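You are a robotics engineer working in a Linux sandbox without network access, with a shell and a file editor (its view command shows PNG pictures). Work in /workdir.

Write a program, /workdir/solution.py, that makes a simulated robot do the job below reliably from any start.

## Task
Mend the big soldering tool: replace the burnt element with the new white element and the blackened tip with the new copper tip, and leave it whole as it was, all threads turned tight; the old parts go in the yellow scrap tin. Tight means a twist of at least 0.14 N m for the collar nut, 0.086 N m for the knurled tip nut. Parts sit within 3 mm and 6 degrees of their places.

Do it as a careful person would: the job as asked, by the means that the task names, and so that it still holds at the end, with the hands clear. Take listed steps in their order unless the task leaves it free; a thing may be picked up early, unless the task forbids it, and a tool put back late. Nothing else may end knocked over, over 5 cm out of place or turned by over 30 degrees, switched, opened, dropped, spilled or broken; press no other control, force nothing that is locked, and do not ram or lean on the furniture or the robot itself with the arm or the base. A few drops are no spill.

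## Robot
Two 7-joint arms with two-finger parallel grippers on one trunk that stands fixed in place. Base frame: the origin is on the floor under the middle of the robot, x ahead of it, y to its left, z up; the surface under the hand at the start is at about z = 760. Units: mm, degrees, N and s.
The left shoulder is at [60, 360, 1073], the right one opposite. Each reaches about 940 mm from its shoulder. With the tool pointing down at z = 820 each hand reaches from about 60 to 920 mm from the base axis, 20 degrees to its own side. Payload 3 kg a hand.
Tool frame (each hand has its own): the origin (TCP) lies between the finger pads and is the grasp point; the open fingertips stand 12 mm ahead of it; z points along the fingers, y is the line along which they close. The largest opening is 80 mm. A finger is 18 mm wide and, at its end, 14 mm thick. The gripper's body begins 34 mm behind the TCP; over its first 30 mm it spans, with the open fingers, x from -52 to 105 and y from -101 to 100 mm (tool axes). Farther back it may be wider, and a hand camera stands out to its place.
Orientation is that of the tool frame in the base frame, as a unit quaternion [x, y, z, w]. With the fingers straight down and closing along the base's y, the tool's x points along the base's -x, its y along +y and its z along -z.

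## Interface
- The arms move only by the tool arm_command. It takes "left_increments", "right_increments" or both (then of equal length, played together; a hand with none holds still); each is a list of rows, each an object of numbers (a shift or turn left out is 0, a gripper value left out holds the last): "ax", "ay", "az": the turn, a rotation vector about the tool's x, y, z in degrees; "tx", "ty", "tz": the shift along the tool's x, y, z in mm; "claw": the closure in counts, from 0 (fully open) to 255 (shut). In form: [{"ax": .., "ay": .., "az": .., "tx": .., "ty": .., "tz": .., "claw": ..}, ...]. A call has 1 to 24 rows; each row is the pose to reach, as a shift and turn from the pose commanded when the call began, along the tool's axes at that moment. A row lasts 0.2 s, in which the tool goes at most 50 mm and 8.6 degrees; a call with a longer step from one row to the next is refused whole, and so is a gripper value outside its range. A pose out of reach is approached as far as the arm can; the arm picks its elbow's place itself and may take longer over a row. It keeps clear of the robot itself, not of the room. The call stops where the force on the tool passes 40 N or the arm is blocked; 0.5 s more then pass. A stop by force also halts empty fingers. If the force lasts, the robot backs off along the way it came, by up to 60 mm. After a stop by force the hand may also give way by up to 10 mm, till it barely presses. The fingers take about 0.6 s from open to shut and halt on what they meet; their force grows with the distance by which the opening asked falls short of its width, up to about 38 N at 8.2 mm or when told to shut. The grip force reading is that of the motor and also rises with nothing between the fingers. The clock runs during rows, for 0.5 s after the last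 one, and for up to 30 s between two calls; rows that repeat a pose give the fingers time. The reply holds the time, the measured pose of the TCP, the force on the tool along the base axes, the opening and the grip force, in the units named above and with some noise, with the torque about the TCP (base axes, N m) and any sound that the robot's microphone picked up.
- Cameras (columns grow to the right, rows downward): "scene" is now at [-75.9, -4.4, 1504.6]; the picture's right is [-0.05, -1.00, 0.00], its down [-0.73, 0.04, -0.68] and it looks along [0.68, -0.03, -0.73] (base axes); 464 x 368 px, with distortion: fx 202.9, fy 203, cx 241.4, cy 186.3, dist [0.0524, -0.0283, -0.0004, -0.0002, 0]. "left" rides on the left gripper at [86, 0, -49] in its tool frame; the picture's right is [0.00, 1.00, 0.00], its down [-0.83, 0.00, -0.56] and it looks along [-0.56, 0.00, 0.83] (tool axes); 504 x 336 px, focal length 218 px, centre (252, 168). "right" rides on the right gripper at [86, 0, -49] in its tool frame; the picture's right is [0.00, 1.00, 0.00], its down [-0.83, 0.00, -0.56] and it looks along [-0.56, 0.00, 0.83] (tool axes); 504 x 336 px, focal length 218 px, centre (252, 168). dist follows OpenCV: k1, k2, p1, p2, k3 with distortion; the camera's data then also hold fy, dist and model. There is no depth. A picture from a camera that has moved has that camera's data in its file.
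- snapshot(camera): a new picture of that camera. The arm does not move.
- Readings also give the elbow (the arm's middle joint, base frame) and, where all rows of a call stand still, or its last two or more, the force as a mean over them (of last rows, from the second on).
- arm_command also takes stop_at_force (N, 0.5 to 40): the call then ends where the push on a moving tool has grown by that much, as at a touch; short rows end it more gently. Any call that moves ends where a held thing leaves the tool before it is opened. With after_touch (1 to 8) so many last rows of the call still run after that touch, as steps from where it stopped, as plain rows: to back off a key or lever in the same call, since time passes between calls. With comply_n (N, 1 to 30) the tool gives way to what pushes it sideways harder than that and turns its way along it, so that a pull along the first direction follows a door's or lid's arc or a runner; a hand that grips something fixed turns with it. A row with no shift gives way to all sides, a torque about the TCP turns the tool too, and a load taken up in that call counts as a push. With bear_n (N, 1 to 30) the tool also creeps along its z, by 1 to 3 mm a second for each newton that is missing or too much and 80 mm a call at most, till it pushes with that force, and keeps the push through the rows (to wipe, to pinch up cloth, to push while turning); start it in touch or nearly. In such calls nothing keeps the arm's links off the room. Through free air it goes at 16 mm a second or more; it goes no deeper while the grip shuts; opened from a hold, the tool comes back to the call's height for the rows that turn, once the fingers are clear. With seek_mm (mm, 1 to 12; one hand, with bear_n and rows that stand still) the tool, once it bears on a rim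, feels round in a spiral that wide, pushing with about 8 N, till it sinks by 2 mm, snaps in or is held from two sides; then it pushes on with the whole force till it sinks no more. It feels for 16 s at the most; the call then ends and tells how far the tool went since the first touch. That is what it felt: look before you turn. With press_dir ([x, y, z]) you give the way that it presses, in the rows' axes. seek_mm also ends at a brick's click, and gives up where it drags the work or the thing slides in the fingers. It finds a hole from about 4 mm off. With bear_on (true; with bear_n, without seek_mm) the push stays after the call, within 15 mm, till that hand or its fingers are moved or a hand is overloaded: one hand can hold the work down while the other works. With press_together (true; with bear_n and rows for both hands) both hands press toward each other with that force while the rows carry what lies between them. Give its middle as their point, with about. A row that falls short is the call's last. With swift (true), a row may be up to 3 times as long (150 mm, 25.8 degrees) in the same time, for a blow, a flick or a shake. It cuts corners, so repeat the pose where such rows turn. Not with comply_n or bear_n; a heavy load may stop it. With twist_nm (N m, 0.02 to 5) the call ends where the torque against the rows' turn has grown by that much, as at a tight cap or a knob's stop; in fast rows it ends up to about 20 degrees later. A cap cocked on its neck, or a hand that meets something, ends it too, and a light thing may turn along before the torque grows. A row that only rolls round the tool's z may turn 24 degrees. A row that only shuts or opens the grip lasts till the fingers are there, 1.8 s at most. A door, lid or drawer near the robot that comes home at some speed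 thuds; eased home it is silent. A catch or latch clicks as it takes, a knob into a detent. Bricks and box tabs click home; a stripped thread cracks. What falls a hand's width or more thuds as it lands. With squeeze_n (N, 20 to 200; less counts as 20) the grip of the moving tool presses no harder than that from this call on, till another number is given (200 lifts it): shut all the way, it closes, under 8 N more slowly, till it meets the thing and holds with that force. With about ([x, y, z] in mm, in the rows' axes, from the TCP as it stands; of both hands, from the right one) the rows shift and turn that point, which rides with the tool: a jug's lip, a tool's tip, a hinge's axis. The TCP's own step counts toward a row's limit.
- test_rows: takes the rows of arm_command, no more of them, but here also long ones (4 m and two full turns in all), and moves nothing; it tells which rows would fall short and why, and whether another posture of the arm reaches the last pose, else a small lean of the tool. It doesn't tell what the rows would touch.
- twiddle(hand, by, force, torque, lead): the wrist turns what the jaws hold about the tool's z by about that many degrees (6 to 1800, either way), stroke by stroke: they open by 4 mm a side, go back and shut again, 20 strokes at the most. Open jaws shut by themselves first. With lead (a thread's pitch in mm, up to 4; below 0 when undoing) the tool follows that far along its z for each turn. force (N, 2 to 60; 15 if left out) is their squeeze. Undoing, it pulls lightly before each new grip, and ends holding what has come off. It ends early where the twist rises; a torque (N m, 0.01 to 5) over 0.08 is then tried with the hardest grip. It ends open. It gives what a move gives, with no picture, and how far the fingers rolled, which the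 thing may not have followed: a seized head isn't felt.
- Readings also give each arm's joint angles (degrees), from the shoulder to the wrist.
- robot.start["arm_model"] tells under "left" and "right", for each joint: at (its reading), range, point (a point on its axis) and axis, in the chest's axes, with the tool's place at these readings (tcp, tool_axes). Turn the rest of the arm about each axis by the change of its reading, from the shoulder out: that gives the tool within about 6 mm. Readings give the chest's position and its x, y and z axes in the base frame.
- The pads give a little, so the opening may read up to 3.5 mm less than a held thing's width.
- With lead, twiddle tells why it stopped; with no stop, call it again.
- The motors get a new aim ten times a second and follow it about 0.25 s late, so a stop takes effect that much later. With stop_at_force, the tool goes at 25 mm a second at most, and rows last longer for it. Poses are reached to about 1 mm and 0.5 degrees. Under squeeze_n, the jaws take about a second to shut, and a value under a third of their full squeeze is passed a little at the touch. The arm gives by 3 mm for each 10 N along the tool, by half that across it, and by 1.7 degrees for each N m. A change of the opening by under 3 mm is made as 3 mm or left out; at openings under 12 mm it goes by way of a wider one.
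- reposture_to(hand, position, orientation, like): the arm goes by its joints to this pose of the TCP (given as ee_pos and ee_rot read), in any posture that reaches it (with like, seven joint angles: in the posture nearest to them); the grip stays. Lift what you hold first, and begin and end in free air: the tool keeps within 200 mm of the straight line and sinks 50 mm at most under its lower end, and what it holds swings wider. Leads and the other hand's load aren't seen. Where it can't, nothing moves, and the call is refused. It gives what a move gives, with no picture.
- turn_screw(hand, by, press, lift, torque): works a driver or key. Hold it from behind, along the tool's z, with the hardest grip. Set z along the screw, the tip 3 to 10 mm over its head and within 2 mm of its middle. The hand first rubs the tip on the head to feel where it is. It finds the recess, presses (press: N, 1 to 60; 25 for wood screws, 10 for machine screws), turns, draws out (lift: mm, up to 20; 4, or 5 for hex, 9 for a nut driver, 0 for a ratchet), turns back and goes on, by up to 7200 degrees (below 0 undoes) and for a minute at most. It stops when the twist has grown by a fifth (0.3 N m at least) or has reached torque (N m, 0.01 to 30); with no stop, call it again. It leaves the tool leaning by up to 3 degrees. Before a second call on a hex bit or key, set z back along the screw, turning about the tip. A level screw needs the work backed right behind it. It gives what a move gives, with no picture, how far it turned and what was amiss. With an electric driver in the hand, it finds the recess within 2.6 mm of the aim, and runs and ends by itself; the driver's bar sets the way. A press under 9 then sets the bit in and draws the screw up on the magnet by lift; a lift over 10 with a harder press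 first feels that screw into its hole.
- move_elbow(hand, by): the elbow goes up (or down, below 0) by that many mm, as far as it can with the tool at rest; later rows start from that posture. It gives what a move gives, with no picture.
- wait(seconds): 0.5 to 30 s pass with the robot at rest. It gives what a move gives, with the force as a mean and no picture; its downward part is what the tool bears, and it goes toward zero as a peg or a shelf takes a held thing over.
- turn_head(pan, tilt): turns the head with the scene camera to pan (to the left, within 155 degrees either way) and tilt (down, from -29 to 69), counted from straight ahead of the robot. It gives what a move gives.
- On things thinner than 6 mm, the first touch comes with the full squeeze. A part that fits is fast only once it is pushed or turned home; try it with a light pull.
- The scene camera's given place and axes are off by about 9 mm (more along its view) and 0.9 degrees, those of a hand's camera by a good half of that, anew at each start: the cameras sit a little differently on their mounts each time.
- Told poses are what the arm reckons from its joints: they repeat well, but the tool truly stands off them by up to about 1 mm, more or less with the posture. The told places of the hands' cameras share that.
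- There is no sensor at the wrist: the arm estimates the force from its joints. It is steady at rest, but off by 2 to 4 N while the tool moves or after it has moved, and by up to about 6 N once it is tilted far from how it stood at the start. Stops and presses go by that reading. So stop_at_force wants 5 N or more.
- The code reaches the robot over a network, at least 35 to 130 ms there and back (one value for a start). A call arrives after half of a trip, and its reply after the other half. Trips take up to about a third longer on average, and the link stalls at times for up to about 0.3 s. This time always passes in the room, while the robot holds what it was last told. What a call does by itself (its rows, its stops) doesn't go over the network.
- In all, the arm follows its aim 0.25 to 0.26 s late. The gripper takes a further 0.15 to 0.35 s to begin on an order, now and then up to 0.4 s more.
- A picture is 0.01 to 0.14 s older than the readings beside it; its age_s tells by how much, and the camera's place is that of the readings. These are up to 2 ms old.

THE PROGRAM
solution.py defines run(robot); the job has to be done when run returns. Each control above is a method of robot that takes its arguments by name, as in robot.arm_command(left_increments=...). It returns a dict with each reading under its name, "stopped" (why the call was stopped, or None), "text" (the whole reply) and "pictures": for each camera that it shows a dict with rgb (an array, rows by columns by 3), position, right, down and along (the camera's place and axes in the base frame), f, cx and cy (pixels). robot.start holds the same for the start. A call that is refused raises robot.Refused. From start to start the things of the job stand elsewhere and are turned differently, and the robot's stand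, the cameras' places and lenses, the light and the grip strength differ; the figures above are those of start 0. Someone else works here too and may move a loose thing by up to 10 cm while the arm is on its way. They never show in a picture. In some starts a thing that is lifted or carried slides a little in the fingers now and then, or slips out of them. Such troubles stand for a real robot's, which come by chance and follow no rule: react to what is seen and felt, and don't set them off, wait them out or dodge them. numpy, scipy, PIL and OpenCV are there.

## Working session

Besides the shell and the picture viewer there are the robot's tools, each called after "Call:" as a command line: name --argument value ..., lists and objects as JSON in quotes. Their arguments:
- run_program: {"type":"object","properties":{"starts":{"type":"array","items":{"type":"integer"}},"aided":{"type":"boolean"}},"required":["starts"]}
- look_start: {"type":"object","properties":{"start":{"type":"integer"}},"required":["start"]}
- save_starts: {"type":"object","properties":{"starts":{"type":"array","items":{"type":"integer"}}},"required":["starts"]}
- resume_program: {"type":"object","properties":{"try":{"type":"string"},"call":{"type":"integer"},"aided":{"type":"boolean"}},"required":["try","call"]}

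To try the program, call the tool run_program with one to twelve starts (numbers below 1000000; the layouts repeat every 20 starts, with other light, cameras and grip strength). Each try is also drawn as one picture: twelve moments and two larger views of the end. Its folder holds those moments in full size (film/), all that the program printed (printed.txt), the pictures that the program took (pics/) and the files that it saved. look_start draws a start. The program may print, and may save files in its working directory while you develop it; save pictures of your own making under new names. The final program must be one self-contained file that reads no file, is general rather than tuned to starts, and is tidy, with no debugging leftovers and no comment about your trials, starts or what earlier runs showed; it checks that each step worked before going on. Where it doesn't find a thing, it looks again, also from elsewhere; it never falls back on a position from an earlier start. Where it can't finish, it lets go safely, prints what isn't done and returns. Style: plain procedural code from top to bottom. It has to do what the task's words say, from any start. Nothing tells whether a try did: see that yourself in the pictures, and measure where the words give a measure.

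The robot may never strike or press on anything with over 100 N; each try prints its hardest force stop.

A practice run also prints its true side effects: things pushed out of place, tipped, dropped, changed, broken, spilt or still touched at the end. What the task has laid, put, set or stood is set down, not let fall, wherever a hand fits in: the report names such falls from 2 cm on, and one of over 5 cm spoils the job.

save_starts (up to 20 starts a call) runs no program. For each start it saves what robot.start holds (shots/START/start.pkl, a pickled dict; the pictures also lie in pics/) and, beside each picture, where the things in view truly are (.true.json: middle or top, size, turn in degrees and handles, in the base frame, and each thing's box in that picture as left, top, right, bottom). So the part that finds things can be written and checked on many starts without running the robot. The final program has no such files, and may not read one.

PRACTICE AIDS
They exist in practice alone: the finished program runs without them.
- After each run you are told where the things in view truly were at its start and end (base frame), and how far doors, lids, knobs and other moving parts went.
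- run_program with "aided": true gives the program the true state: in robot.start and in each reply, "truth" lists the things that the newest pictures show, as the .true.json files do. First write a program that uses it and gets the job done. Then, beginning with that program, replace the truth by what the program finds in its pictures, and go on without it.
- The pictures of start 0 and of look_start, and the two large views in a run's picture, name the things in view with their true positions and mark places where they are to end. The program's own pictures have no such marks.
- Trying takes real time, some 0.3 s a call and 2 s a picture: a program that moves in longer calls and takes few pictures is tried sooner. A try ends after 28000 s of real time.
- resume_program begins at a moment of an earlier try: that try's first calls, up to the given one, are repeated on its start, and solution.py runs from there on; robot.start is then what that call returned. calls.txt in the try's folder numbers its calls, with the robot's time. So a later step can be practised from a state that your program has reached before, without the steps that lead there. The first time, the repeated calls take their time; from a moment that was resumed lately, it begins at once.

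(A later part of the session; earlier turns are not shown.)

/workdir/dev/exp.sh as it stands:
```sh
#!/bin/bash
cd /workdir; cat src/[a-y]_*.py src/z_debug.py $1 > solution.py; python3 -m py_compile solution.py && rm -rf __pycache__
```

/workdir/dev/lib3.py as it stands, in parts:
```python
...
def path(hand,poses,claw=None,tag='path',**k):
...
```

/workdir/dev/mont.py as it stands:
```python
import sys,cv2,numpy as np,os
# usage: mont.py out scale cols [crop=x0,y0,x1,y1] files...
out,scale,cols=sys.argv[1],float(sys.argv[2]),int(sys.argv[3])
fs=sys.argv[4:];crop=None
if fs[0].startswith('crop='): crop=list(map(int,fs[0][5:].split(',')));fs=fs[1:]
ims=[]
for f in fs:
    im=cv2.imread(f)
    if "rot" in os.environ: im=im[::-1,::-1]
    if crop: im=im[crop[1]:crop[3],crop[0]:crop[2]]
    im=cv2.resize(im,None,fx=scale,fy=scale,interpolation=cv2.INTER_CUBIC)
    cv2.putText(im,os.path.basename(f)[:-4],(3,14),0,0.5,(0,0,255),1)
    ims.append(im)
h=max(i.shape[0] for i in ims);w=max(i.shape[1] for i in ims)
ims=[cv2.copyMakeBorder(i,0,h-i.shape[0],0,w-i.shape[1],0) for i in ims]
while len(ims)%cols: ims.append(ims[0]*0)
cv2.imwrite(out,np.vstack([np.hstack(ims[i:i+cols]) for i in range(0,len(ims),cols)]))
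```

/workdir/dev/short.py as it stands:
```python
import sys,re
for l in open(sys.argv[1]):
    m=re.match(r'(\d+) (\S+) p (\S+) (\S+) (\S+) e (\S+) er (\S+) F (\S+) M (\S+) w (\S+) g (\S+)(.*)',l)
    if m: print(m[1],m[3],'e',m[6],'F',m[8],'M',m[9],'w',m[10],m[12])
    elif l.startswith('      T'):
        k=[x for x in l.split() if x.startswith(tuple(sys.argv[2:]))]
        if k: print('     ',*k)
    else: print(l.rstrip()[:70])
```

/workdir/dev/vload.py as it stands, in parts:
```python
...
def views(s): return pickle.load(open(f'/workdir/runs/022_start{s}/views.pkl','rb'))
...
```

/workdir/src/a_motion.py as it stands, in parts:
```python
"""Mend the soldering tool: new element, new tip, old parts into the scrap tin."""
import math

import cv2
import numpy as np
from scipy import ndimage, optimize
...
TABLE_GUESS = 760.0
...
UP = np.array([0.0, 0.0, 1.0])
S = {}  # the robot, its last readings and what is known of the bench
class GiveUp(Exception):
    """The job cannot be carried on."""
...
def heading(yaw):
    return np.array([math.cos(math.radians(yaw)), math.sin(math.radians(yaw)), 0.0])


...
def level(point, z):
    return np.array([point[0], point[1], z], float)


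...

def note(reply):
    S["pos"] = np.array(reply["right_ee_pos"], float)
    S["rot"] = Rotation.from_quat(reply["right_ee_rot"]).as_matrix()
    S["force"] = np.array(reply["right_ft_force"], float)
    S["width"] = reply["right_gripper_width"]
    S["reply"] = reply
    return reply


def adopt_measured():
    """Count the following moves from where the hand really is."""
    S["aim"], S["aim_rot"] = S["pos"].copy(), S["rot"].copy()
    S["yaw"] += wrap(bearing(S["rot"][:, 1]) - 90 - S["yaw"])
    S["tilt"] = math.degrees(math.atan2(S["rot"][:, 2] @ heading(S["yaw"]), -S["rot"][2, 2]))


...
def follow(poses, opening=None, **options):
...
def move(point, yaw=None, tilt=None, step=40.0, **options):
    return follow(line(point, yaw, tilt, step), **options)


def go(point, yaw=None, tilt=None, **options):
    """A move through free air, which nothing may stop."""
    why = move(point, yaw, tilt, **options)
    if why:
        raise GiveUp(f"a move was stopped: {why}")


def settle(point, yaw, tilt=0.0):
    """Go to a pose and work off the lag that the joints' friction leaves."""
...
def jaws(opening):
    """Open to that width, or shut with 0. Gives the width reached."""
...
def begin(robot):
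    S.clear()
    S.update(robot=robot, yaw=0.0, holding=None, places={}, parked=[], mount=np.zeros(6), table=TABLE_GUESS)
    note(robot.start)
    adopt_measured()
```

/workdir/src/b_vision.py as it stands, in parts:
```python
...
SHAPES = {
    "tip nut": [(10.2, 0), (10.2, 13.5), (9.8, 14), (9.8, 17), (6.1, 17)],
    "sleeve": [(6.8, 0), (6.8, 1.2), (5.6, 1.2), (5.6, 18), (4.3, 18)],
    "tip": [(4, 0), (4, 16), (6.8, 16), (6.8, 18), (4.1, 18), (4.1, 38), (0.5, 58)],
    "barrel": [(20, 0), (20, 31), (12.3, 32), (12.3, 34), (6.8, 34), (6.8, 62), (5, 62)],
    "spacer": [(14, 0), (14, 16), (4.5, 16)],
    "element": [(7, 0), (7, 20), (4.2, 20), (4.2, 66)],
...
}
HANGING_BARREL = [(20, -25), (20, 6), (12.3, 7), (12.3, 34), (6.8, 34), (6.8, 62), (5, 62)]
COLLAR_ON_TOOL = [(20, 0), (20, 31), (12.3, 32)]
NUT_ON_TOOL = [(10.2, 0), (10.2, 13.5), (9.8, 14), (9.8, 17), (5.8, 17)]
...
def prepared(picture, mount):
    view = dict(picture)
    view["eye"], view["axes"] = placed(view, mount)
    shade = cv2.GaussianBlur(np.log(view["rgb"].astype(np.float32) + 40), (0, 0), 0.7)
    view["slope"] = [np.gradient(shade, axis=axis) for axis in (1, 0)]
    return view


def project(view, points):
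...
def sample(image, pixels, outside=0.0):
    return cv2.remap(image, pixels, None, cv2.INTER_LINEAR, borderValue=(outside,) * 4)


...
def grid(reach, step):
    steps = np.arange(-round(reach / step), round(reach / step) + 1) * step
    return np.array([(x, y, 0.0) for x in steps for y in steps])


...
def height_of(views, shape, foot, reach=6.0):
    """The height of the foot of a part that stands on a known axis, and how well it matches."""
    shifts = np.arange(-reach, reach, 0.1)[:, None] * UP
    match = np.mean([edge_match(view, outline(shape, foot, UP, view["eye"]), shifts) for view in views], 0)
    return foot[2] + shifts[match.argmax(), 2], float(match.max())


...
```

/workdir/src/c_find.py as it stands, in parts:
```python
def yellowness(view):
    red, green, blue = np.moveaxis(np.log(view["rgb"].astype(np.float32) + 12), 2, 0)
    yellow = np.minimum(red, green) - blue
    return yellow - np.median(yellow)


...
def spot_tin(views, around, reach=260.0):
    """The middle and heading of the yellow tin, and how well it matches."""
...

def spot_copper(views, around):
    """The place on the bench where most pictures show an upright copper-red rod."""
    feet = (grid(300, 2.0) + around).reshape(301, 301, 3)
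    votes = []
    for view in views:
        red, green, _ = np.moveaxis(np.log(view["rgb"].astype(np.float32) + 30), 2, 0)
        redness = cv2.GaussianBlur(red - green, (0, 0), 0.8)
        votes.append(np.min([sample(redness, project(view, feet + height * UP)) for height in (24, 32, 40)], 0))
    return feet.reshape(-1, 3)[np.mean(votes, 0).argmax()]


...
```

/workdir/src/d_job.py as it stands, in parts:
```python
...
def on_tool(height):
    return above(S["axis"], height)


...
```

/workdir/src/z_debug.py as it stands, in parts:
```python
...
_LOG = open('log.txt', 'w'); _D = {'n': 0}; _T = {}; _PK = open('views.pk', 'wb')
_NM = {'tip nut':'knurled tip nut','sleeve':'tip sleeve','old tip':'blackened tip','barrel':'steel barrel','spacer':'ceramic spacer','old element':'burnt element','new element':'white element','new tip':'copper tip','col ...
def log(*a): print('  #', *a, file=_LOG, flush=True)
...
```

```bash
cd /workdir; tail -22 runs/025_start47/log.txt | cut -c1-220; echo; tail -12 runs/025_start40/log.txt | cut -c1-220; grep SURVEY runs/025_start40/log.txt
```

```text
  # TIN [630.7  19.5 760.3] 44 0.80
316 scrap<transfer<run p 632.5,20.5,1021 y44 t0 e 0,-0.7,0.7 er 0.3,-0.1,-0.3 F 0.1,0.6,0.4 M -0.07,-0.11,0.2 w 8.3 g 36.3
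      T burnt:633,21,966-1032/-80/0
317 look<scrap<transfer p 633.5,21.1,891.1 y44 t-30 e 1,-0.1,0.8 er 0.2,-0.3,-0.2 F 1,1.6,-1.1 M -0.11,0.1,0.21 w 8.3 g 35.8
      T burnt:626,14,838-905/-76/30
318 snap right look<scrap<transfer
  # TIN2 [0. 0. 0.] 44 0.53 44 -30
319 scrap<transfer<run p 633.7,20.8,824.6 y44 t-30 e 1.2,-0.4,0.8 er 0.2,-0.5,-0.3 F 1.2,2,-0.8 M -0.21,-0.03,0.3 w 8.3 g 36.2 stop_at_force=6
      T burnt:626,14,772-839/-76/30
320 scrap<transfer<run p 633.3,20.8,815.1 y44 t-30 e 0.8,-0.4,0 er 0.2,-0.4,-0.4 F 0.4,2.1,0.8 M -0.12,-0.01,0.29 w 8.3 g 36.5 stop_at_force=5
     | stopped in row 13 (right hand): the force on the tool changed by as much as was asked; the commanded pose now 
      T burnt:625,13,762-829/-76/30
321 snap right scrap<transfer<run
  # TIN3 [ 0.8 -0.4  3.3] (array([630.7,  19.5, 760.3]), 44, 0.3799860179424286) [630.7  19.5 760.3]
322 jaws<scrap<transfer p 633.2,20.8,815.1 y44 t-30 e 0.7,-0.4,0 er 0.2,-0.4,-0.4 F 0.4,2,0.4 M -0.13,-0.02,0.3 w 30.2 g 0.1
      T burnt:662,21,758-782/149/94 blackened:631,37,757-782/120/96
323 scrap<transfer<run p 637.8,26.5,852.1 y44 t-30 e -1.9,-1.7,-10.3 er 0.2,-0.5,-0.3 F 0,2,-1.3 M -0.22,-0.05,0.1 w 30.2 g 0.0
     | right hand out of reach, approached as far as the arm can: row 2 (row 2: the arm is stretched; short by 11.0 m
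  # GIVEUP a move was stopped: out of reach
324 jaws<release<let_go p 638,26.3,852 y44 t-30 e 0.2,-0.2,-0.1 er -0,0,0 F 0.5,0.6,-0.6 M -0.09,0,0.1 w 46.4 g 0.0
325 rise<let_go<run p 635.8,25.7,919.5 y44 t-30 e -2,-0.8,-100.8 er 0.1,-0.3,0.5 F -0.1,1.4,-1.4 M -0.24,-0.05,0.17 w 46.4 g 0.1
     | right hand out of reach, approached as far as the arm can: row 3 (row 3: the arm is stretched; short by 34.0 m

      T spacer:456,-133,998-1014/-129/1
302 snap right look<check_hold<park
  # HOLD spacer [ 0.3 -0.6 -0.2] 0.49
  # HELD spacer look [ 0.   0.  24.1] true-est [ 0.1 -0.3  0.6] tilt 1
  # GIVEUP there is no room for the hand at the spacer
303 rise<let_go<run p 456.3,-132.7,1022.6 y-10 t0 e 0.8,-0.9,0.9 er 0,0.3,0.2 F -0.1,-0.6,0.4 M 0.01,-0.04,0.14 w 28.4 g 33.8
304 rise<let_go<run p 456.3,-132.7,1022.6 y-10 t0 e 0.8,-0.9,0.9 er 0,0.3,0.2 F 0.1,-0.5,0.4 M 0,-0.03,0.14 w 28.4 g 34.1
305 park<let_go<run p 456.3,-132.7,1022.7 y-10 t0 e 0.8,-0.9,1 er 0,0.3,0.2 F 0.1,-0.6,0.3 M 0,-0.03,0.14 w 28.4 g 34.4
306 look<check_hold<park p 456.3,-132.7,1022.7 y-10 t0 e 0.8,-0.9,1 er 0,0.3,0.2 F 0.2,-0.7,0.3 M 0.02,-0.02,0.13 w 28.4 g 34.5
307 snap right look<check_hold<park
  # HOLD spacer [ 0.7 -0.6 -0.5] 0.48
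  # HELD spacer look [ 0.   0.  24.1] true-est [ 0.1 -0.3  0.6] tilt 1
  # SURVEY [-1.6 -1.4  4.2 -0.3 -0.7  0.5] table 761.7 axis [ 565.1 -142.3  850.9] 0.36 nut 928.2192434404334 ahead -44.9 leaflet 106.1 184 {'new tip': array([681.1, -66.3, 761.7]), 'new element': array([657.1, -93.4, 761.5])} 0.32 [533.1 -54.3 761.7] 0.79 692
```

```bash
cd /workdir; grep -h "BUILT" runs/02[45]*/log.txt | cut -c5-90 | sort | awk '{printf "%s; ", $0} NR%3==0{print ""}'; echo; python3 - <<'E'
import re,glob,collections,numpy as np
D=collections.defaultdict(list)
for f in glob.glob('/workdir/runs/02[45]*/log.txt'):
    for l in open(f):
        m=re.match(r'  # HOLD (.*) \[(.*)\] (\S+)',l)
        if m: D[m[1]].append([*map(float,m[2].split()),float(m[3])])
np.set_printoptions(precision=2,suppress=True)
for k,v in D.items(): v=np.array(v); print(k,len(v),'min',v.min(0),'max',v.max(0))
D=collections.defaultdict(list)
for f in glob.glob('/workdir/runs/02[45]*/log.txt'):
    for l in open(f):
        m=re.match(r'  # HELD (.*) down (\S+)',l)
        if m: D[m[1]].append(float(m[2]))
for k,v in D.items(): print(k,sorted(v))
E
grep -h "# NUT\|# COLLAR" runs/025*/log.txt | cut -c5-80 | awk '{printf "%s; ", $0} NR%2==0{print ""}'
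```

```text
BUILT barrel (np.float64(875.0978716676404), 0.37947502732276917) true [ 0.5 -1.2  0.6; BUILT barrel (np.float64(875.8297880200162), 0.3039349615573883) true [ 0.9  1.  -0.2]; BUILT barrel -0.1 0.37 true [-0.6  0.8  0.2] yaw -78 tilt 0; 
BUILT barrel -0.4 0.33 true [-0.9  1.3 -0.3] yaw -122 tilt 0; BUILT barrel -0.7 0.26 true [-0.1 -0.8 -0.1] yaw -124 tilt 0; BUILT barrel 0.8 0.34 true [0.9 0.9 0.1] yaw -77 tilt 0; 
BUILT barrel 1.7 0.32 true [-0.1  0.4  2.1] yaw -78 tilt 0; BUILT new element (np.float64(847.4978716676405), 0.18817751109600067) true [ 0.5 -1.2; BUILT new element (np.float64(856.1297880200161), 0.02284007892012596) true [-79.1 -14; 
BUILT new element -1.1 0.19 true [-0.1 -0.6  1.1] yaw -31 tilt 0; BUILT new element -1.3 0.18 true [0.9 0.9 0.1] yaw 14 tilt 0; BUILT new element -2.2 0.25 true [-1.9  1.3 -0.3] yaw -31 tilt 0; 
BUILT new element 1.7 0.15 true [-0.1 -1.8 -0.1] yaw -47 tilt 0; BUILT new element 3.2 0.19 true [-0.6  0.8  0.2] yaw 14 tilt 0; BUILT new tip (np.float64(920.7978716676405), 0.33856678009033203) true [ 0.5 -0.2  0.; 
BUILT new tip (np.float64(921.4297880200161), 0.35830312967300415) true [ 0.9  0.  -0.; BUILT new tip -0.6 0.39 true [-0.6 -0.2  0.2] yaw 90 tilt 0; BUILT new tip 0.1 0.25 true [0.9 0.4 1.1] yaw 41 tilt 0; 
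BUILT new tip 0.1 0.35 true [-0.9  0.3 -0.3] yaw 45 tilt 0; BUILT new tip 0.1 0.39 true [0.9 0.9 0.1] yaw 90 tilt 0; BUILT new tip 0.2 0.32 true [ 0.9 -0.8 -0.1] yaw 41 tilt 0; 
BUILT sleeve (np.float64(938.2297880200161), 0.2176242172718048) true [-0.1  1.  -0.2]; BUILT sleeve (np.float64(938.5978716676404), 0.2641650438308716) true [-0.5 -0.2  0.6]; BUILT sleeve -0.6 0.14 true [-0.1  0.4  1.1] yaw 12 tilt 0; 
BUILT sleeve -1.3 0.17 true [-0.1 -0.8 -0.1] yaw -122 tilt 0; BUILT sleeve 0.5 0.15 true [-1.9  0.3 -0.3] yaw -124 tilt 0; BUILT sleeve 0.6 0.27 true [0.4 0.8 0.2] yaw -78 tilt 0; 
BUILT sleeve 1.6 0.27 true [0.9 0.9 0.1] yaw -77 tilt 0; BUILT spacer (np.float64(859.5978716676404), 0.24269872903823853) true [ 0.5 -0.2  0.6; BUILT spacer (np.float64(860.2297880200161), 0.4194037914276123) true [ 0.9  1.  -0.2]; 
BUILT spacer -0.2 0.12 true [-0.1 -0.8 -0.1] yaw -128 tilt 0; BUILT spacer -0.8 0.24 true [-1.9  1.3 -0.3] yaw -129 tilt 0; BUILT spacer 0.0 0.16 true [-0.1  0.4  1.1] yaw -111 tilt 0; 
BUILT spacer 0.0 0.24 true [0.9 0.9 0.1] yaw -75 tilt 0; BUILT spacer 0.1 0.23 true [-0.6  0.8  0.2] yaw -75 tilt 0; BUILT tip nut (np.float64(929.6978716676405), 0.27050158381462097) true [ 0.5 -0.2  0.; 
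BUILT tip nut (np.float64(931.1297880200161), 0.189459890127182) true [-0.1  1.  -0.2]; BUILT tip nut -0.1 0.29 true [ 0.9 -0.1  0.1] yaw 77 tilt 0; BUILT tip nut -1.2 0.19 true [-0.1  0.2 -0.1] yaw 50 tilt 0; 
BUILT tip nut -1.5 0.16 true [-1.9  0.3 -0.3] yaw 33 tilt 0; BUILT tip nut 0.1 0.24 true [ 0.4 -0.2  0.2] yaw 92 tilt 0; BUILT tip nut 0.3 0.23 true [-0.1  0.4  1.1] yaw 42 tilt 0; 

tip nut 17 min [-3.4  -0.9  -0.4   0.41] max [0.5  1.3  1.8  0.46]
sleeve 17 min [-3.3  -0.8  -0.1   0.39] max [1.   1.3  1.9  0.46]
barrel 17 min [-1.9  -0.7  -0.7   0.33] max [1.3  1.5  1.5  0.42]
spacer 18 min [-0.1  -0.8  -1.2   0.44] max [1.8  1.1  0.2  0.53]
new element 8 min [-3.2  -1.2  -2.3   0.24] max [4.3 1.3 1.8 0.3]
new tip 7 min [-4.2  -0.6   1.3   0.35] max [-1.9   1.2   3.3   0.41]
tip nut [-0.7, -0.6, -0.4, 0.0, 0.1, 0.1, 0.1, 0.2, 0.3, 0.3, 0.3, 0.5, 0.5, 11.0, 11.2, 11.9, 12.1]
sleeve [-0.9, -0.5, -0.4, -0.3, -0.2, -0.0, -0.0, 0.2, 0.2, 0.3, 0.3, 0.3, 0.3, 0.4, 0.4, 0.5, 0.5]
barrel [-1.1, -1.1, -0.9, -0.6, -0.0, 0.0, 0.0, 0.1, 0.1, 0.2, 0.2, 0.2, 0.3, 0.3, 0.3, 1.5, 7.1]
spacer [-0.8, -0.3, -0.2, -0.2, -0.1, -0.1, -0.1, -0.0, 0.1, 0.1, 0.2, 0.3, 0.4, 0.4, 11.9, 12.2]
new element [0.9, 2.2, 2.7, 3.0, 3.0, 6.0, 8.9, 9.8]
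new tip [-0.6, -0.5, -0.2, -0.0, 0.1, 0.1, 0.2]
COLLAR 88.0 0.31 true [ 0.9  0.3 -1.7] yaw -135 tilt 0; COLLAR 88.4 0.27 true [-1.9  1.3 -0.3] yaw -135 tilt 0; 
COLLAR 98.4 0.25 true [-1.9  1.3  6.7] yaw 65 tilt 0; COLLAR 88.3 0.31 true [-1.9  1.3 -0.3] yaw -115 tilt 0; 
NUT 0.0 0.22 true [-0.9  1.3 -0.3] yaw 39 tilt 0; COLLAR 89.3 0.29 true [-0.1 -0.6  1.1] yaw -135 tilt 0; 
COLLAR 99.5 0.24 true [-0.1 -0.6  8.1] yaw 70 tilt 0; COLLAR 88.5 0.28 true [-0.1 -0.6  1.1] yaw -109 tilt 0; 
NUT -0.8 0.27 true [-0.1  0.4  1.1] yaw 43 tilt 0; COLLAR 88.1 0.25 true [-0.7 -0.3 -0.1] yaw -135 tilt 0; 
COLLAR 89.0 0.36 true [-0.1 -1.8 -0.1] yaw -135 tilt 0; COLLAR 99.3 0.31 true [-0.1 -1.8  6.9] yaw 63 tilt 0; 
COLLAR 89.2 0.36 true [-0.1 -1.8 -0.1] yaw -118 tilt 0; NUT -0.6 0.27 true [-0.1 -0.8 -0.1] yaw 52 tilt 0; 
COLLAR 88.9 0.29 true [ 1.3  0.5 -0.3] yaw -135 tilt 0; COLLAR 88.7 0.39 true [0.9 0.9 0.1] yaw -90 tilt 0; 
COLLAR 96.3 0.26 true [0.9 0.9 7.1] yaw 94 tilt 0; COLLAR 88.8 0.32 true [0.9 0.9 0.1] yaw -84 tilt 0; 
NUT 0.0 0.30 true [0.9 0.9 0.1] yaw 83 tilt 0; COLLAR 89.2 0.34 true [-0.6  0.8  0.2] yaw -90 tilt 0; 
COLLAR 98.5 0.23 true [-0.6  0.8  7.2] yaw 166 tilt 0; COLLAR 89.5 0.24 true [-0.6  0.8  0.2] yaw -15 tilt 0; 
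NUT -0.1 0.28 true [0.4 1.8 0.2] yaw 92 tilt 0; 
```

```bash
cd /workdir; rot=1 python3 dev/mont.py /tmp/m.png 1.2 2 runs/032_start5/pics/008_right.png runs/032_start5/pics/011_right.png runs/032_start2/pics/008_right.png runs/032_start3/pics/008_right.png; cat dev/lib.py
```

```text
import sys,re,os,time
sys.path.insert(0,'/workdir/dev')
from vload import views as calviews,STARTS,mont,runpic,pickle,glob,json
for _f in sorted(glob.glob('/workdir/src/[a-c]_*.py')): exec(open(_f).read())
np.set_printoptions(precision=2,suppress=True,linewidth=200)
def runviews(run):
    "hand pictures of an aided run with the truth at that time"
    T={};out=[];pend=None
    for l in open(f'/workdir/runs/{run}/log.txt'):
        if l.startswith('      T '):
            for m in re.finditer(r'(\S+):(-?\d+),(-?\d+),(-?\d+)-(-?\d+)/(-?\d+)/(-?\d+)',l): T[m[1]]=tuple(map(int,m.groups()[1:]))
            if pend is not None: pend['truth']=dict(T)
            pend=None
        elif ' snap right' in l: pend=dict(truth=dict(T),last=last); out.append(pend)
        elif re.match(r'\d+ \S+ p ',l): last=l.strip(); pend=None
    ns=sorted(int(os.path.basename(f)[:3]) for f in glob.glob(f'/workdir/runs/{run}/pics/*_right.png'))[1:]
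    return [dict(runpic(run,n),n=n,**o) for n,o in zip(ns,out)]
def draw(view,shape,foot,axis=UP,k=5,half=45,col=(255,0,0)):
    pts,_=outline(shape,foot,axis,view['eye']); q=project(view,pts); c=np.round((q.min(0)+q.max(0))/2).astype(int)
    im=cv2.copyMakeBorder(view['rgb'],200,200,200,200,0)[c[1]+200-half:c[1]+200+half,c[0]+200-half:c[0]+200+half]
    im=cv2.resize(im,None,fx=k,fy=k,interpolation=cv2.INTER_CUBIC)
    for p in q: cv2.circle(im,tuple(np.round((p-c+half+.5)*k-.5).astype(int).tolist()),1,col,-1)
    return im[::-1,::-1].copy()
```

View /tmp/m.png

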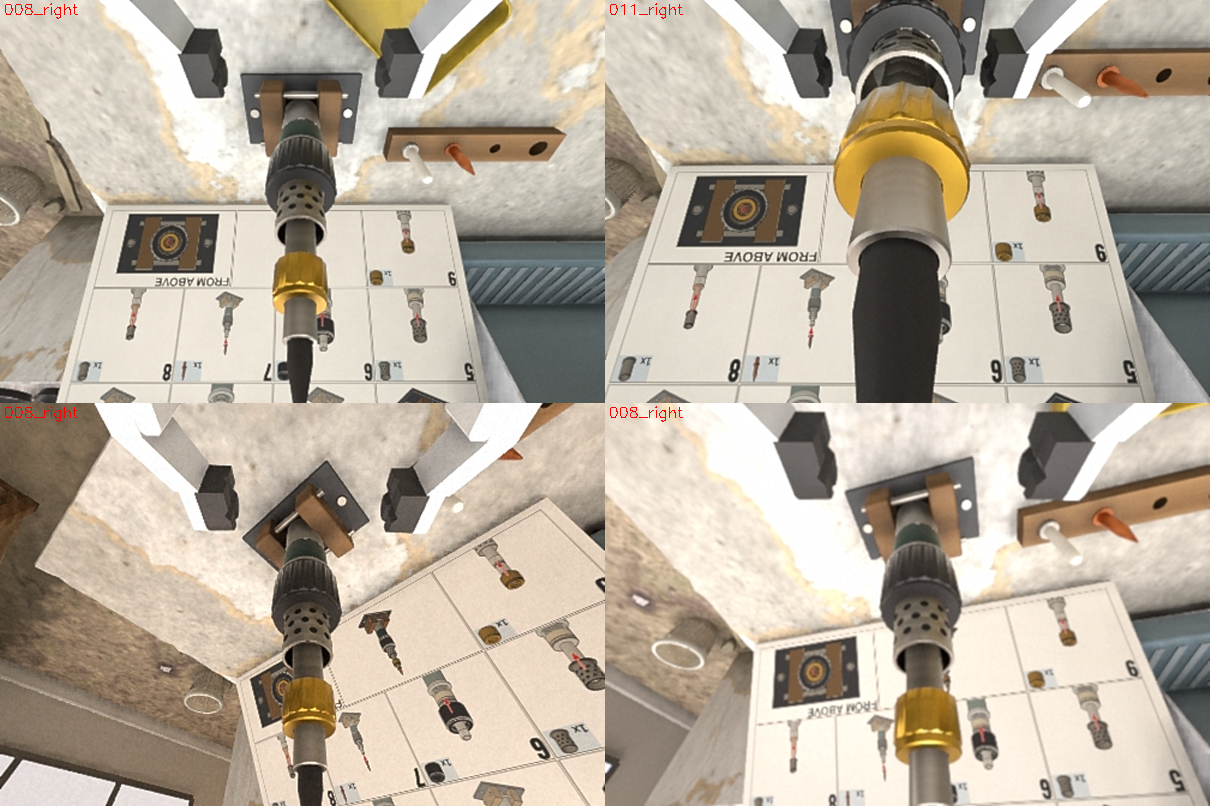

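```bash
cd /workdir; cat dev/exp1.py
```

```text
def run(robot):
    begin(robot); S['yaw']=35; adopt_measured(); S['axis']=np.array([449.3,-150.6,850]); S['table']=760
    def heard(): return ''.join(l.split(':',1)[1].strip() for l in S['reply']['text'].split('\n') if 'heard' in l)
    def to(p,n=3): follow([(p,35,0)]*n); return heard()
    move(S['aim']-11*UP,step=1); go(S['pos'].copy(),step=1)
    h=S['aim'].copy()
    for rep in range(3):
        log('try to pop at depth')
        for k in range(8):
            move(h-9*UP,step=2)
            if to(h+(0.5*k)*UP)=='pop': break
        log('release'); go(h,step=1); jaws(14); note(robot.wait(seconds=2)); dbg_move([],{}); jaws(0)
        log('press')
        for k in range(1,6):
            if to(h-2.2*k*UP): break
        go(h,step=1)
    jaws(24)
```

```bash
cd /workdir; cat > dev/exp4.py <<'E'

def run(robot):
    begin(robot); S['yaw']=35; adopt_measured(); S['axis']=np.array([449.3,-150.6,850]); S['table']=760
    def heard(): return ''.join(l.split(':',1)[1].strip() for l in S['reply']['text'].split('\n') if 'heard' in l)
    def to(p,n=3): follow([(p,35,0)]*n); return heard()
    h=S['pos'].copy()-2*UP
    def tip_press(off):
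        jaws(24); go(level(h,950)); jaws(0)
        settle(on_tool(180)+off*heading(125),35)
        why=move(S['aim']-20*UP,step=1,stop_at_force=5); z=S['pos'][2]; o=['touch %.1f'%z,heard()]
        why=move(S['aim']-16*UP,step=0.8,stop_at_force=27); o+=['press %.1f'%(S['pos'][2]-z),S['force'],heard(),bool(why)]
        go(S['aim']+30*UP,step=5); o.append(heard()); print(*o)
    tip_press(7)
    for rep in range(5):
        jaws(24); settle(h+20*UP,35); go(h,step=5); jaws(0)
        got=''
        for k in range(12):
            move(h-9*UP,step=2); got+=heard()+'.'
            got+=to(h+(0.7*k)*UP)+','
            if got.endswith('pop,'): break
        go(h,step=1); print('popping',got,heard())
        tip_press(7 if rep<3 else 0)
E
dev/exp.sh dev/exp4.py
```

```text
(no output)
```

Call:
resume_program --try "025_start48" --call 367 --aided true

```text
start 48: the program ran to its end; ended at 758 s after 160 calls; force stops 0; side effects: none; picture: runs/033_start48/film.png
truly, at the start (base frame, mm): steel barrel middle [450.0, -150.0, 907.0], turned -90.0 degrees; vented heat shield middle [450.0, -150.0, 894.0], turned -90.0 degrees; copper tip middle [480.0, -10.0, 790.0], turned 90.0 degrees; tip sleeve middle [450.0, -150.0, 949.0], turned -90.0 degrees; white element middle [480.0, -50.0, 793.0], turned 90.0 degrees; collar nut middle [450.0, -150.0, 867.0], turned -90.0 degrees; knurled tip nut middle [450.0, -150.0, 936.0], turned -90.0 degrees; blackened tip middle [450.0, -150.0, 951.0], turned -90.0 degrees; scrap top [421.0, 60.0, 764.0], turned 89.0 degrees; dispenser cold tap lever middle [651.0, 125.0, 1021.0], turned to -0.0 degrees (shut 0.0, open 25.0); dispenser hot tap lever middle [651.0, 235.0, 1021.0], turned to -0.0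 degrees (shut 0.0, open 25.0); white water dispenser middle [768.0, 180.0, 1056.0], turned 90.0 degrees; soldering tool leaflet middle [654.0, -177.0, 888.0], turned -90.0 degrees
truly, at the end (base frame, mm): ceramic spacer middle [366.0, -222.0, 768.0], turned -75.0 degrees; steel barrel middle [495.0, -290.0, 791.0], turned -76.0 degrees; vented heat shield middle [495.0, -289.0, 778.0], turned -72.0 degrees; copper tip middle [480.0, -10.0, 790.0], turned 90.0 degrees; tip sleeve middle [425.0, -261.0, 769.0], turned -76.0 degrees; white element middle [450.0, -150.0, 883.0], turned 9.0 degrees; collar nut middle [495.0, -289.0, 776.0], turned 95.0 degrees; knurled tip nut middle [390.0, -281.0, 768.0], turned 79.0 degrees; burnt element middle [415.0, 76.0, 770.0], turned -1.0 degrees; blackened tip middle [427.0, 67.0, 769.0], turned -3.0 degrees; scrap top [421.0, 60.0, 764.0], turned 89.0 degrees; soldering tool leaflet middle [654.0, -177.0, 888.0], turned -90.0 degrees; yellow scrap tin middle [421.0, 60.0, 771.0], turned 89.0 degrees; dispenser cold tap lever middle [651.0, 125.0, 1021.0], turned to -0.0 degrees (shut 0.0, open 25.0); dispenser hot tap lever middle [651.0, 235.0, 1021.0], turned to -0.0 degrees (shut 0.0, open 25.0)
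truly, parts that move: dispenser cold tap lever turns from 0 (shut) to 25 (open) degrees: -0 at the start, -0 to -0 on the way, -0 at the end; dispenser hot tap lever turns from 0 (shut) to 25 (open) degrees: -0 at the start, -0 to -0 on the way, -0 at the end
touch 929.6  press -1.1 [ 1.9 -0.9  4. ] snap True 
popping snap.,.,.,.,.,.,.pop, 
touch 929.7  press -1.2 [ 1.  -0.3  2.7] snap True 
popping snap.,.,.,.,.,.,.,.,.pop, 
touch 929.8  press -1.3 [ 0.1 -1.   2.6] snap True 
popping snap.,.,.,.,.,.,.pop, 
touch 929.8  press -1.3 [-0.1 -0.6  4. ] snap True 
popping .,.,.,.,.,.,.pop, 
touch 929.9  press -1.4 [0.8 1.4 3.4] snap True 
popping snap.,.,.,.,.,.,.,.pop, 
touch 929.7  press -1.2 [1.9 0.1 1.4] snap True
```

```bash
cd /workdir; python3 dev/short.py runs/033_start48/log.txt white | sed -n '1,32p' | cut -c1-120; grep -B1 "heard" runs/033_start48/log.txt | cut -c1-60 | grep -v "^--" | paste - - | cut -c1-100
```

```text
1 449.2,-151,908.2 e 0,0,0 F 0.2,1,0.2 M -0.17,-0.03,-0.12 w 24.4 
      white:450,-150,851-917/14/0
2 448.3,-151.6,950 e -0.9,-0.6,0 F 1.8,-0.4,-1.1 M -0.19,0.19,-0.13 w 24.4 
3 448.8,-151.4,950.1 e -0.4,-0.4,0.1 F 1.3,0.3,-1.2 M -0.22,0.11,-0.11 w 0.0 
4 444.7,-145,939.7 e -0.6,-0.1,-0.3 F 2,0.4,-0.2 M -0.22,0.17,-0.08 w 0.0 
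5 445.7,-144.8,939.8 e 0.4,0.1,-0.2 F 3.3,-0.4,-0.3 M -0.01,0.22,-0.14 w 0.0 
6 445.4,-145,939.9 e 0.1,-0.1,-0.1 F 0.8,-0.8,0.9 M 0.05,-0.06,-0.07 w 0.0 
7 445.2,-144.9,929.6 e -0.1,-0,0 F -0.3,-1.5,0.7 M 0.01,-0.09,-0.08 w 0.0  stop_at_force=5
     | stopped in row 13 (right hand): the force on the tool changed b
8 445.1,-144.3,928.5 e -0.2,0.6,0 F 1.9,-0.9,4 M 0.04,0.2,-0.11 w 0.0  stop_at_force=27
     | heard: snap
     | stopped in row 16 (right hand): the force on the tool changed b
      white:450,-150,850-916/14/0
9 445.2,-145.2,957.9 e -0.1,-0.3,-0.6 F 1.2,1.4,-0.7 M -0.22,0.12,-0.16 w 0.0 
10 445,-145.3,958 e -0.3,-0.4,-0.5 F 1.1,1.5,-0.6 M -0.22,0.1,-0.15 w 23.9 
11 449.1,-150.7,925.9 e -0.1,0.3,-0.3 F 1.1,-0.1,0.6 M -0.13,0.22,-0.03 w 23.9 
12 449.6,-150.8,906.3 e 0.4,0.2,0.1 F 1.8,0.4,1.8 M -0.14,0.15,-0.03 w 23.9 
13 448.8,-151.3,905.8 e -0.4,-0.3,-0.4 F 1.7,-0.2,3.4 M -0.02,0.22,-0.07 w 8.4 
     | heard: pop
      white:451,-150,850-916/14/0
14 449.1,-150.9,905.7 e -0.1,0.1,8.5 F -5.6,-4.4,25.6 M -0.08,0.25,-0.06 w 8.4 
     | heard: snap
15 448.5,-150.9,905.9 e -0.7,0.1,-0.3 F -0.3,-0.6,4.3 M 0,0.1,-0.06 w 8.4 
      white:450,-150,850-916/14/0
16 448.6,-150.8,905.8 e -0.6,0.2,8.6 F -4.9,-4.7,25.3 M -0.06,0.31,-0.01 w 8.4 
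17 448.5,-151,905.8 e -0.7,0,-1.1 F 0.5,2.4,-0.9 M 0.04,0.15,-0.02 w 8.4 
18 448.8,-150.9,905.8 e -0.4,0.1,8.6 F -7.8,-2.2,21.7 M -0.08,0.31,-0.01 w 8.4 
19 448.5,-150.9,905.8 e -0.7,0.1,-1.8 F 1,0.4,-4.4 M -0.05,0.08,-0.01 w 8.4 
20 448.9,-150.9,905.8 e -0.3,0.1,8.6 F -9.9,-1.9,20.7 M -0.11,0.22,-0.01 w 8.4 
21 448.5,-150.9,905.8 e -0.7,0.1,-2.5 F 1.2,0.4,-8.1 M 0.04,0.08,-0.04 w 8.4 
22 449,-150.8,905.7 e -0.2,0.2,8.5 F -10.5,-2.7,20 M -0.03,0.22,-0.03 w 8.4 
      white:450,-150,850-916/14/1
8 tip_press<run p 445.1,-144.3,928.5 y35 t0 e -0.2,0.6,0 er 	     | heard: snap
13 jaws<run p 448.8,-151.3,905.8 y35 t0 e -0.4,-0.3,-0.4 er 	     | heard: pop
14 run p 449.1,-150.9,905.7 y35 t0 e -0.1,0.1,8.5 er 0.1,-0.	     | heard: snap
27 to<run p 449.1,-150.8,910.1 y35 t0 e -0.1,0.2,-0.3 er 0.1	     | heard: pop
35 tip_press<run p 446.1,-144.6,928.5 y35 t0 e 0.8,0.3,0 er 	     | heard: snap
40 jaws<run p 449.4,-151,905.7 y35 t0 e 0.2,0,-0.5 er -0.1,0	     | heard: pop
41 run p 449.5,-150.6,905.6 y35 t0 e 0.3,0.4,8.4 er -0.1,-0.	     | heard: snap
58 to<run p 449.9,-151.5,911.5 y35 t0 e 0.7,-0.5,-0.3 er 0.1	     | heard: pop
68 tip_press<run p 445.4,-144.5,928.5 y35 t0 e 0.1,0.4,0 er 	     | heard: snap
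75 jaws<run p 448.7,-150.6,906.5 y35 t0 e -0.5,0.4,0.3 er 0,	     | heard: pop
76 run p 449.4,-150.6,906.2 y35 t0 e 0.2,0.4,9 er 0.2,-0.2,0	     | heard: snap
89 to<run p 450.4,-150.6,912.4 y35 t0 e 1.2,0.4,2 er 0.3,0.2	     | heard: pop
97 tip_press<run p 446.2,-144.5,928.5 y35 t0 e 0.9,0.4,0 er 	     | heard: snap
119 to<run p 450,-150.6,911.4 y35 t0 e 0.8,0.4,1 er 0.5,0,-0	     | heard: pop
127 tip_press<run p 450.4,-149.8,928.5 y35 t0 e 1.1,0.8,0 er	     | heard: snap
135 jaws<run p 449.1,-151.3,906 y35 t0 e -0.1,-0.3,-0.2 er 0	     | heard: pop
136 run p 449.2,-150.5,905.9 y35 t0 e 0,0.5,8.7 er 0.1,0.1,0	     | heard: snap
151 to<run p 449.1,-151.3,910.6 y35 t0 e -0.1,-0.3,-0.5 er 0	     | heard: pop
159 tip_press<run p 450.2,-149.9,928.5 y35 t0 e 0.9,0.7,0 er	     | heard: snap
```

```bash
cd /workdir
cat > dev/v1.py <<'E'
from lib import *
import collections
def pk(run):
    f=open(f'/workdir/runs/{run}/views.pk','rb')
    while True:
        try: p=pickle.load(f)
        except EOFError: return
        p['rgb']=cv2.imdecode(p['png'],1); yield p
def tin_filling(view, tin, yaw):
    spots = grid(50, 2.0)
    spots = spots[np.abs(spots[:, 1]) <= 28]
    floor = tin + 8 * UP + spots[:, :1] * heading(yaw) + spots[:, 1:2] * heading(yaw + 90)
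    y = sample(yellowness(view), project(view, floor[None]))[0]
    return 4 * np.sum(y < 0.5 * np.percentile(y, 75)), round(float(np.percentile(y,75)),2)
if __name__=='__main__':
  D=collections.defaultdict(list)
  for d in sorted(glob.glob('/workdir/runs/02[45]*')):
    run=os.path.basename(d); o=[]
    for p in pk(run):
        s=p['S']
        if 'check_hold' in p['who']:
            v=prepared(p,s['mount']); n=s['holding']
            sh={'barrel':HANGING_BARREL,'new element':SHAPES['element'],'new tip':SHAPES['tip']}.get(n) or SHAPES[n]
            ft=s['pos']+s['rot']@s['held foot']
            z,m=height_of([v],sh,ft,14); z0,m0=height_of([v],sh,ft,2)
            D[n].append('%.1f/%.2f'%(z-ft[2],m)+('' if abs(z-ft[2])<2 else '(%.2f)'%m0))
        if 'find_tin' in p['who']:
            v=prepared(p,s['mount']); t,y,m=spot_tin([v],level(s['tin'],s['table']),130); o.append((tin_filling(v,t,y),round(m,2)))
    print(run,*o)
  for k,v in D.items(): print(k,*v)
E
cd dev; python3 v1.py
```

```text
024_start21 ((np.int64(0), 0.53), 0.9) ((np.int64(280), 0.48), 0.82)
024_start22 ((np.int64(0), 0.54), 0.92) ((np.int64(388), 0.52), 0.82)
025_start40 ((np.int64(0), 0.64), 0.92)
025_start43 ((np.int64(0), 0.47), 0.87) ((np.int64(276), 0.45), 0.75)
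025_start44 ((np.int64(0), 0.54), 0.9) ((np.int64(408), 0.52), 0.79)
025_start45 ((np.int64(0), 0.55), 0.89) ((np.int64(280), 0.5), 0.79)
025_start46 ((np.int64(0), 0.52), 0.9) ((np.int64(272), 0.47), 0.81)
025_start47 ((np.int64(0), 0.52), 0.91) ((np.int64(348), 0.5), 0.8)
025_start48 ((np.int64(0), 0.53), 0.85) ((np.int64(288), 0.5), 0.73)
025_start52 ((np.int64(0), 0.53), 0.89) ((np.int64(404), 0.51), 0.78)
tip nut 0.3/0.38 0.8/0.36 0.0/0.30 0.0/0.40 -0.7/0.35 0.6/0.40 -0.5/0.41 0.2/0.31 0.1/0.24 -0.3/0.30 -0.5/0.23 0.2/0.30 -0.7/0.36 -0.3/0.40 -0.2/0.39 0.7/0.36 0.8/0.35
sleeve 0.4/0.38 0.1/0.35 -0.2/0.34 -0.2/0.30 -1.1/0.30 0.1/0.36 -0.6/0.35 0.6/0.28 -0.2/0.29 0.1/0.27 -0.3/0.30 0.2/0.33 -1.2/0.36 -0.4/0.38 -0.2/0.38 -0.1/0.34 -0.7/0.33
barrel 0.0/0.34 0.5/0.39 -0.7/0.27 0.1/0.33 -0.3/0.31 -0.5/0.36 -0.1/0.34 0.3/0.26 0.3/0.27 -0.5/0.32 -0.5/0.39 0.3/0.39 -0.5/0.35 0.2/0.35 -0.9/0.39 0.5/0.38 0.2/0.37
spacer -0.2/0.46 0.2/0.48 -0.8/0.30 -0.1/0.31 0.0/0.39 -0.1/0.39 -0.1/0.36 0.4/0.36 0.7/0.23 0.7/0.24 -0.1/0.27 -0.2/0.32 0.1/0.28 -0.4/0.42 0.3/0.41 0.4/0.41 0.7/0.43 0.3/0.34
new element -0.2/0.22 -1.9/0.16 -5.8/0.19(0.12) 1.9/0.22 0.3/0.11 0.0/0.14 0.0/0.14 2.5/0.10(0.10)
new tip -0.1/0.30 0.5/0.17 0.1/0.30 0.5/0.22 0.1/0.18 0.1/0.30 0.1/0.32
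```

```bash
cd /workdir; mkdir -p old; cp -r src old/src_025
python3 - <<'E'
s=open('src/a_motion.py').read()
s=s.replace('''import math

import cv2''','''import math
import re

import cv2''')
s=s.replace('''def note(reply):
''','''def listen(reply):
    """The element's push fit snaps as it takes and pops as it comes loose."""
    for sounds in re.findall(r"heard.*", reply["text"]):
        for sound in re.findall(r"snap|pop", sounds):
            S["element fast"] = sound == "snap"


def note(reply):
    listen(reply)
''')
s=s.replace('''    why = move(point, yaw, tilt, **options)
    if why:
        raise GiveUp(f"a move was stopped: {why}")
''','''    yaw, tilt = S["yaw"] if yaw is None else yaw, S["tilt"] if tilt is None else tilt
    why = move(point, yaw, tilt, **options)
    if why and "left the tool" in why:
        why = move(point, yaw, tilt, **options)
    if why:
        raise GiveUp(f"a move was stopped: {why}")
''')
s=s.replace('''    S.update(robot=robot, yaw=0.0, holding=None, places={}, parked=[], mount=np.zeros(6), table=TABLE_GUESS)
''','''    S.update(robot=robot, yaw=0.0, holding=None, places={}, doubts=[], mount=np.zeros(6), table=TABLE_GUESS)
''')
open('src/a_motion.py','w').write(s)
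s=open('src/b_vision.py').read()
s=s.replace('''    "spacer": [(14, 0)''','''    "head": [(20, 0), (20, 31), (12.3, 32), (12.3, 34), (6.8, 34), (6.8, 52), (10.2, 52), (10.2, 65.5), (9.8, 69),
             (5.6, 69), (5.6, 82), (4.1, 82), (4.1, 84), (0.5, 104)],
    "spacer": [(14, 0)''')
s=s.replace('''HANGING_BARREL = [(20, -25), (20, 6), (12.3, 7), (12.3, 34), (6.8, 34), (6.8, 62), (5, 62)]
''','''HANGING_COLLAR = [(20, -25), (20, 6), (12.3, 7)]
''')
open('src/b_vision.py','w').write(s)
s=open('src/c_find.py').read()
s=s.replace('''def spot_copper(''','''def tin_filling(view, tin, yaw):
    """How many square millimetres of the tin's floor are covered."""
    spots = grid(50, 2.0)
    spots = spots[np.abs(spots[:, 1]) <= 28]
    floor = tin + 8 * UP + spots[:, :1] * heading(yaw) + spots[:, 1:2] * heading(yaw + 90)
    yellow = sample(yellowness(view), project(view, floor[None]))
    return 4 * int(np.sum(yellow < 0.5 * np.percentile(yellow, 75)))


def spot_copper(''')
open('src/c_find.py','w').write(s)
s=open('src/z_debug.py').read()
s=s.replace("'collar':'collar nut'}","'collar':'collar nut','head':'steel barrel'}")
open('src/z_debug.py','w').write(s)
E
git status 2>/dev/null | head -3; rm src/d_job.py; ls src
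```

```text
a_motion.py
b_vision.py
c_find.py
z_debug.py
```

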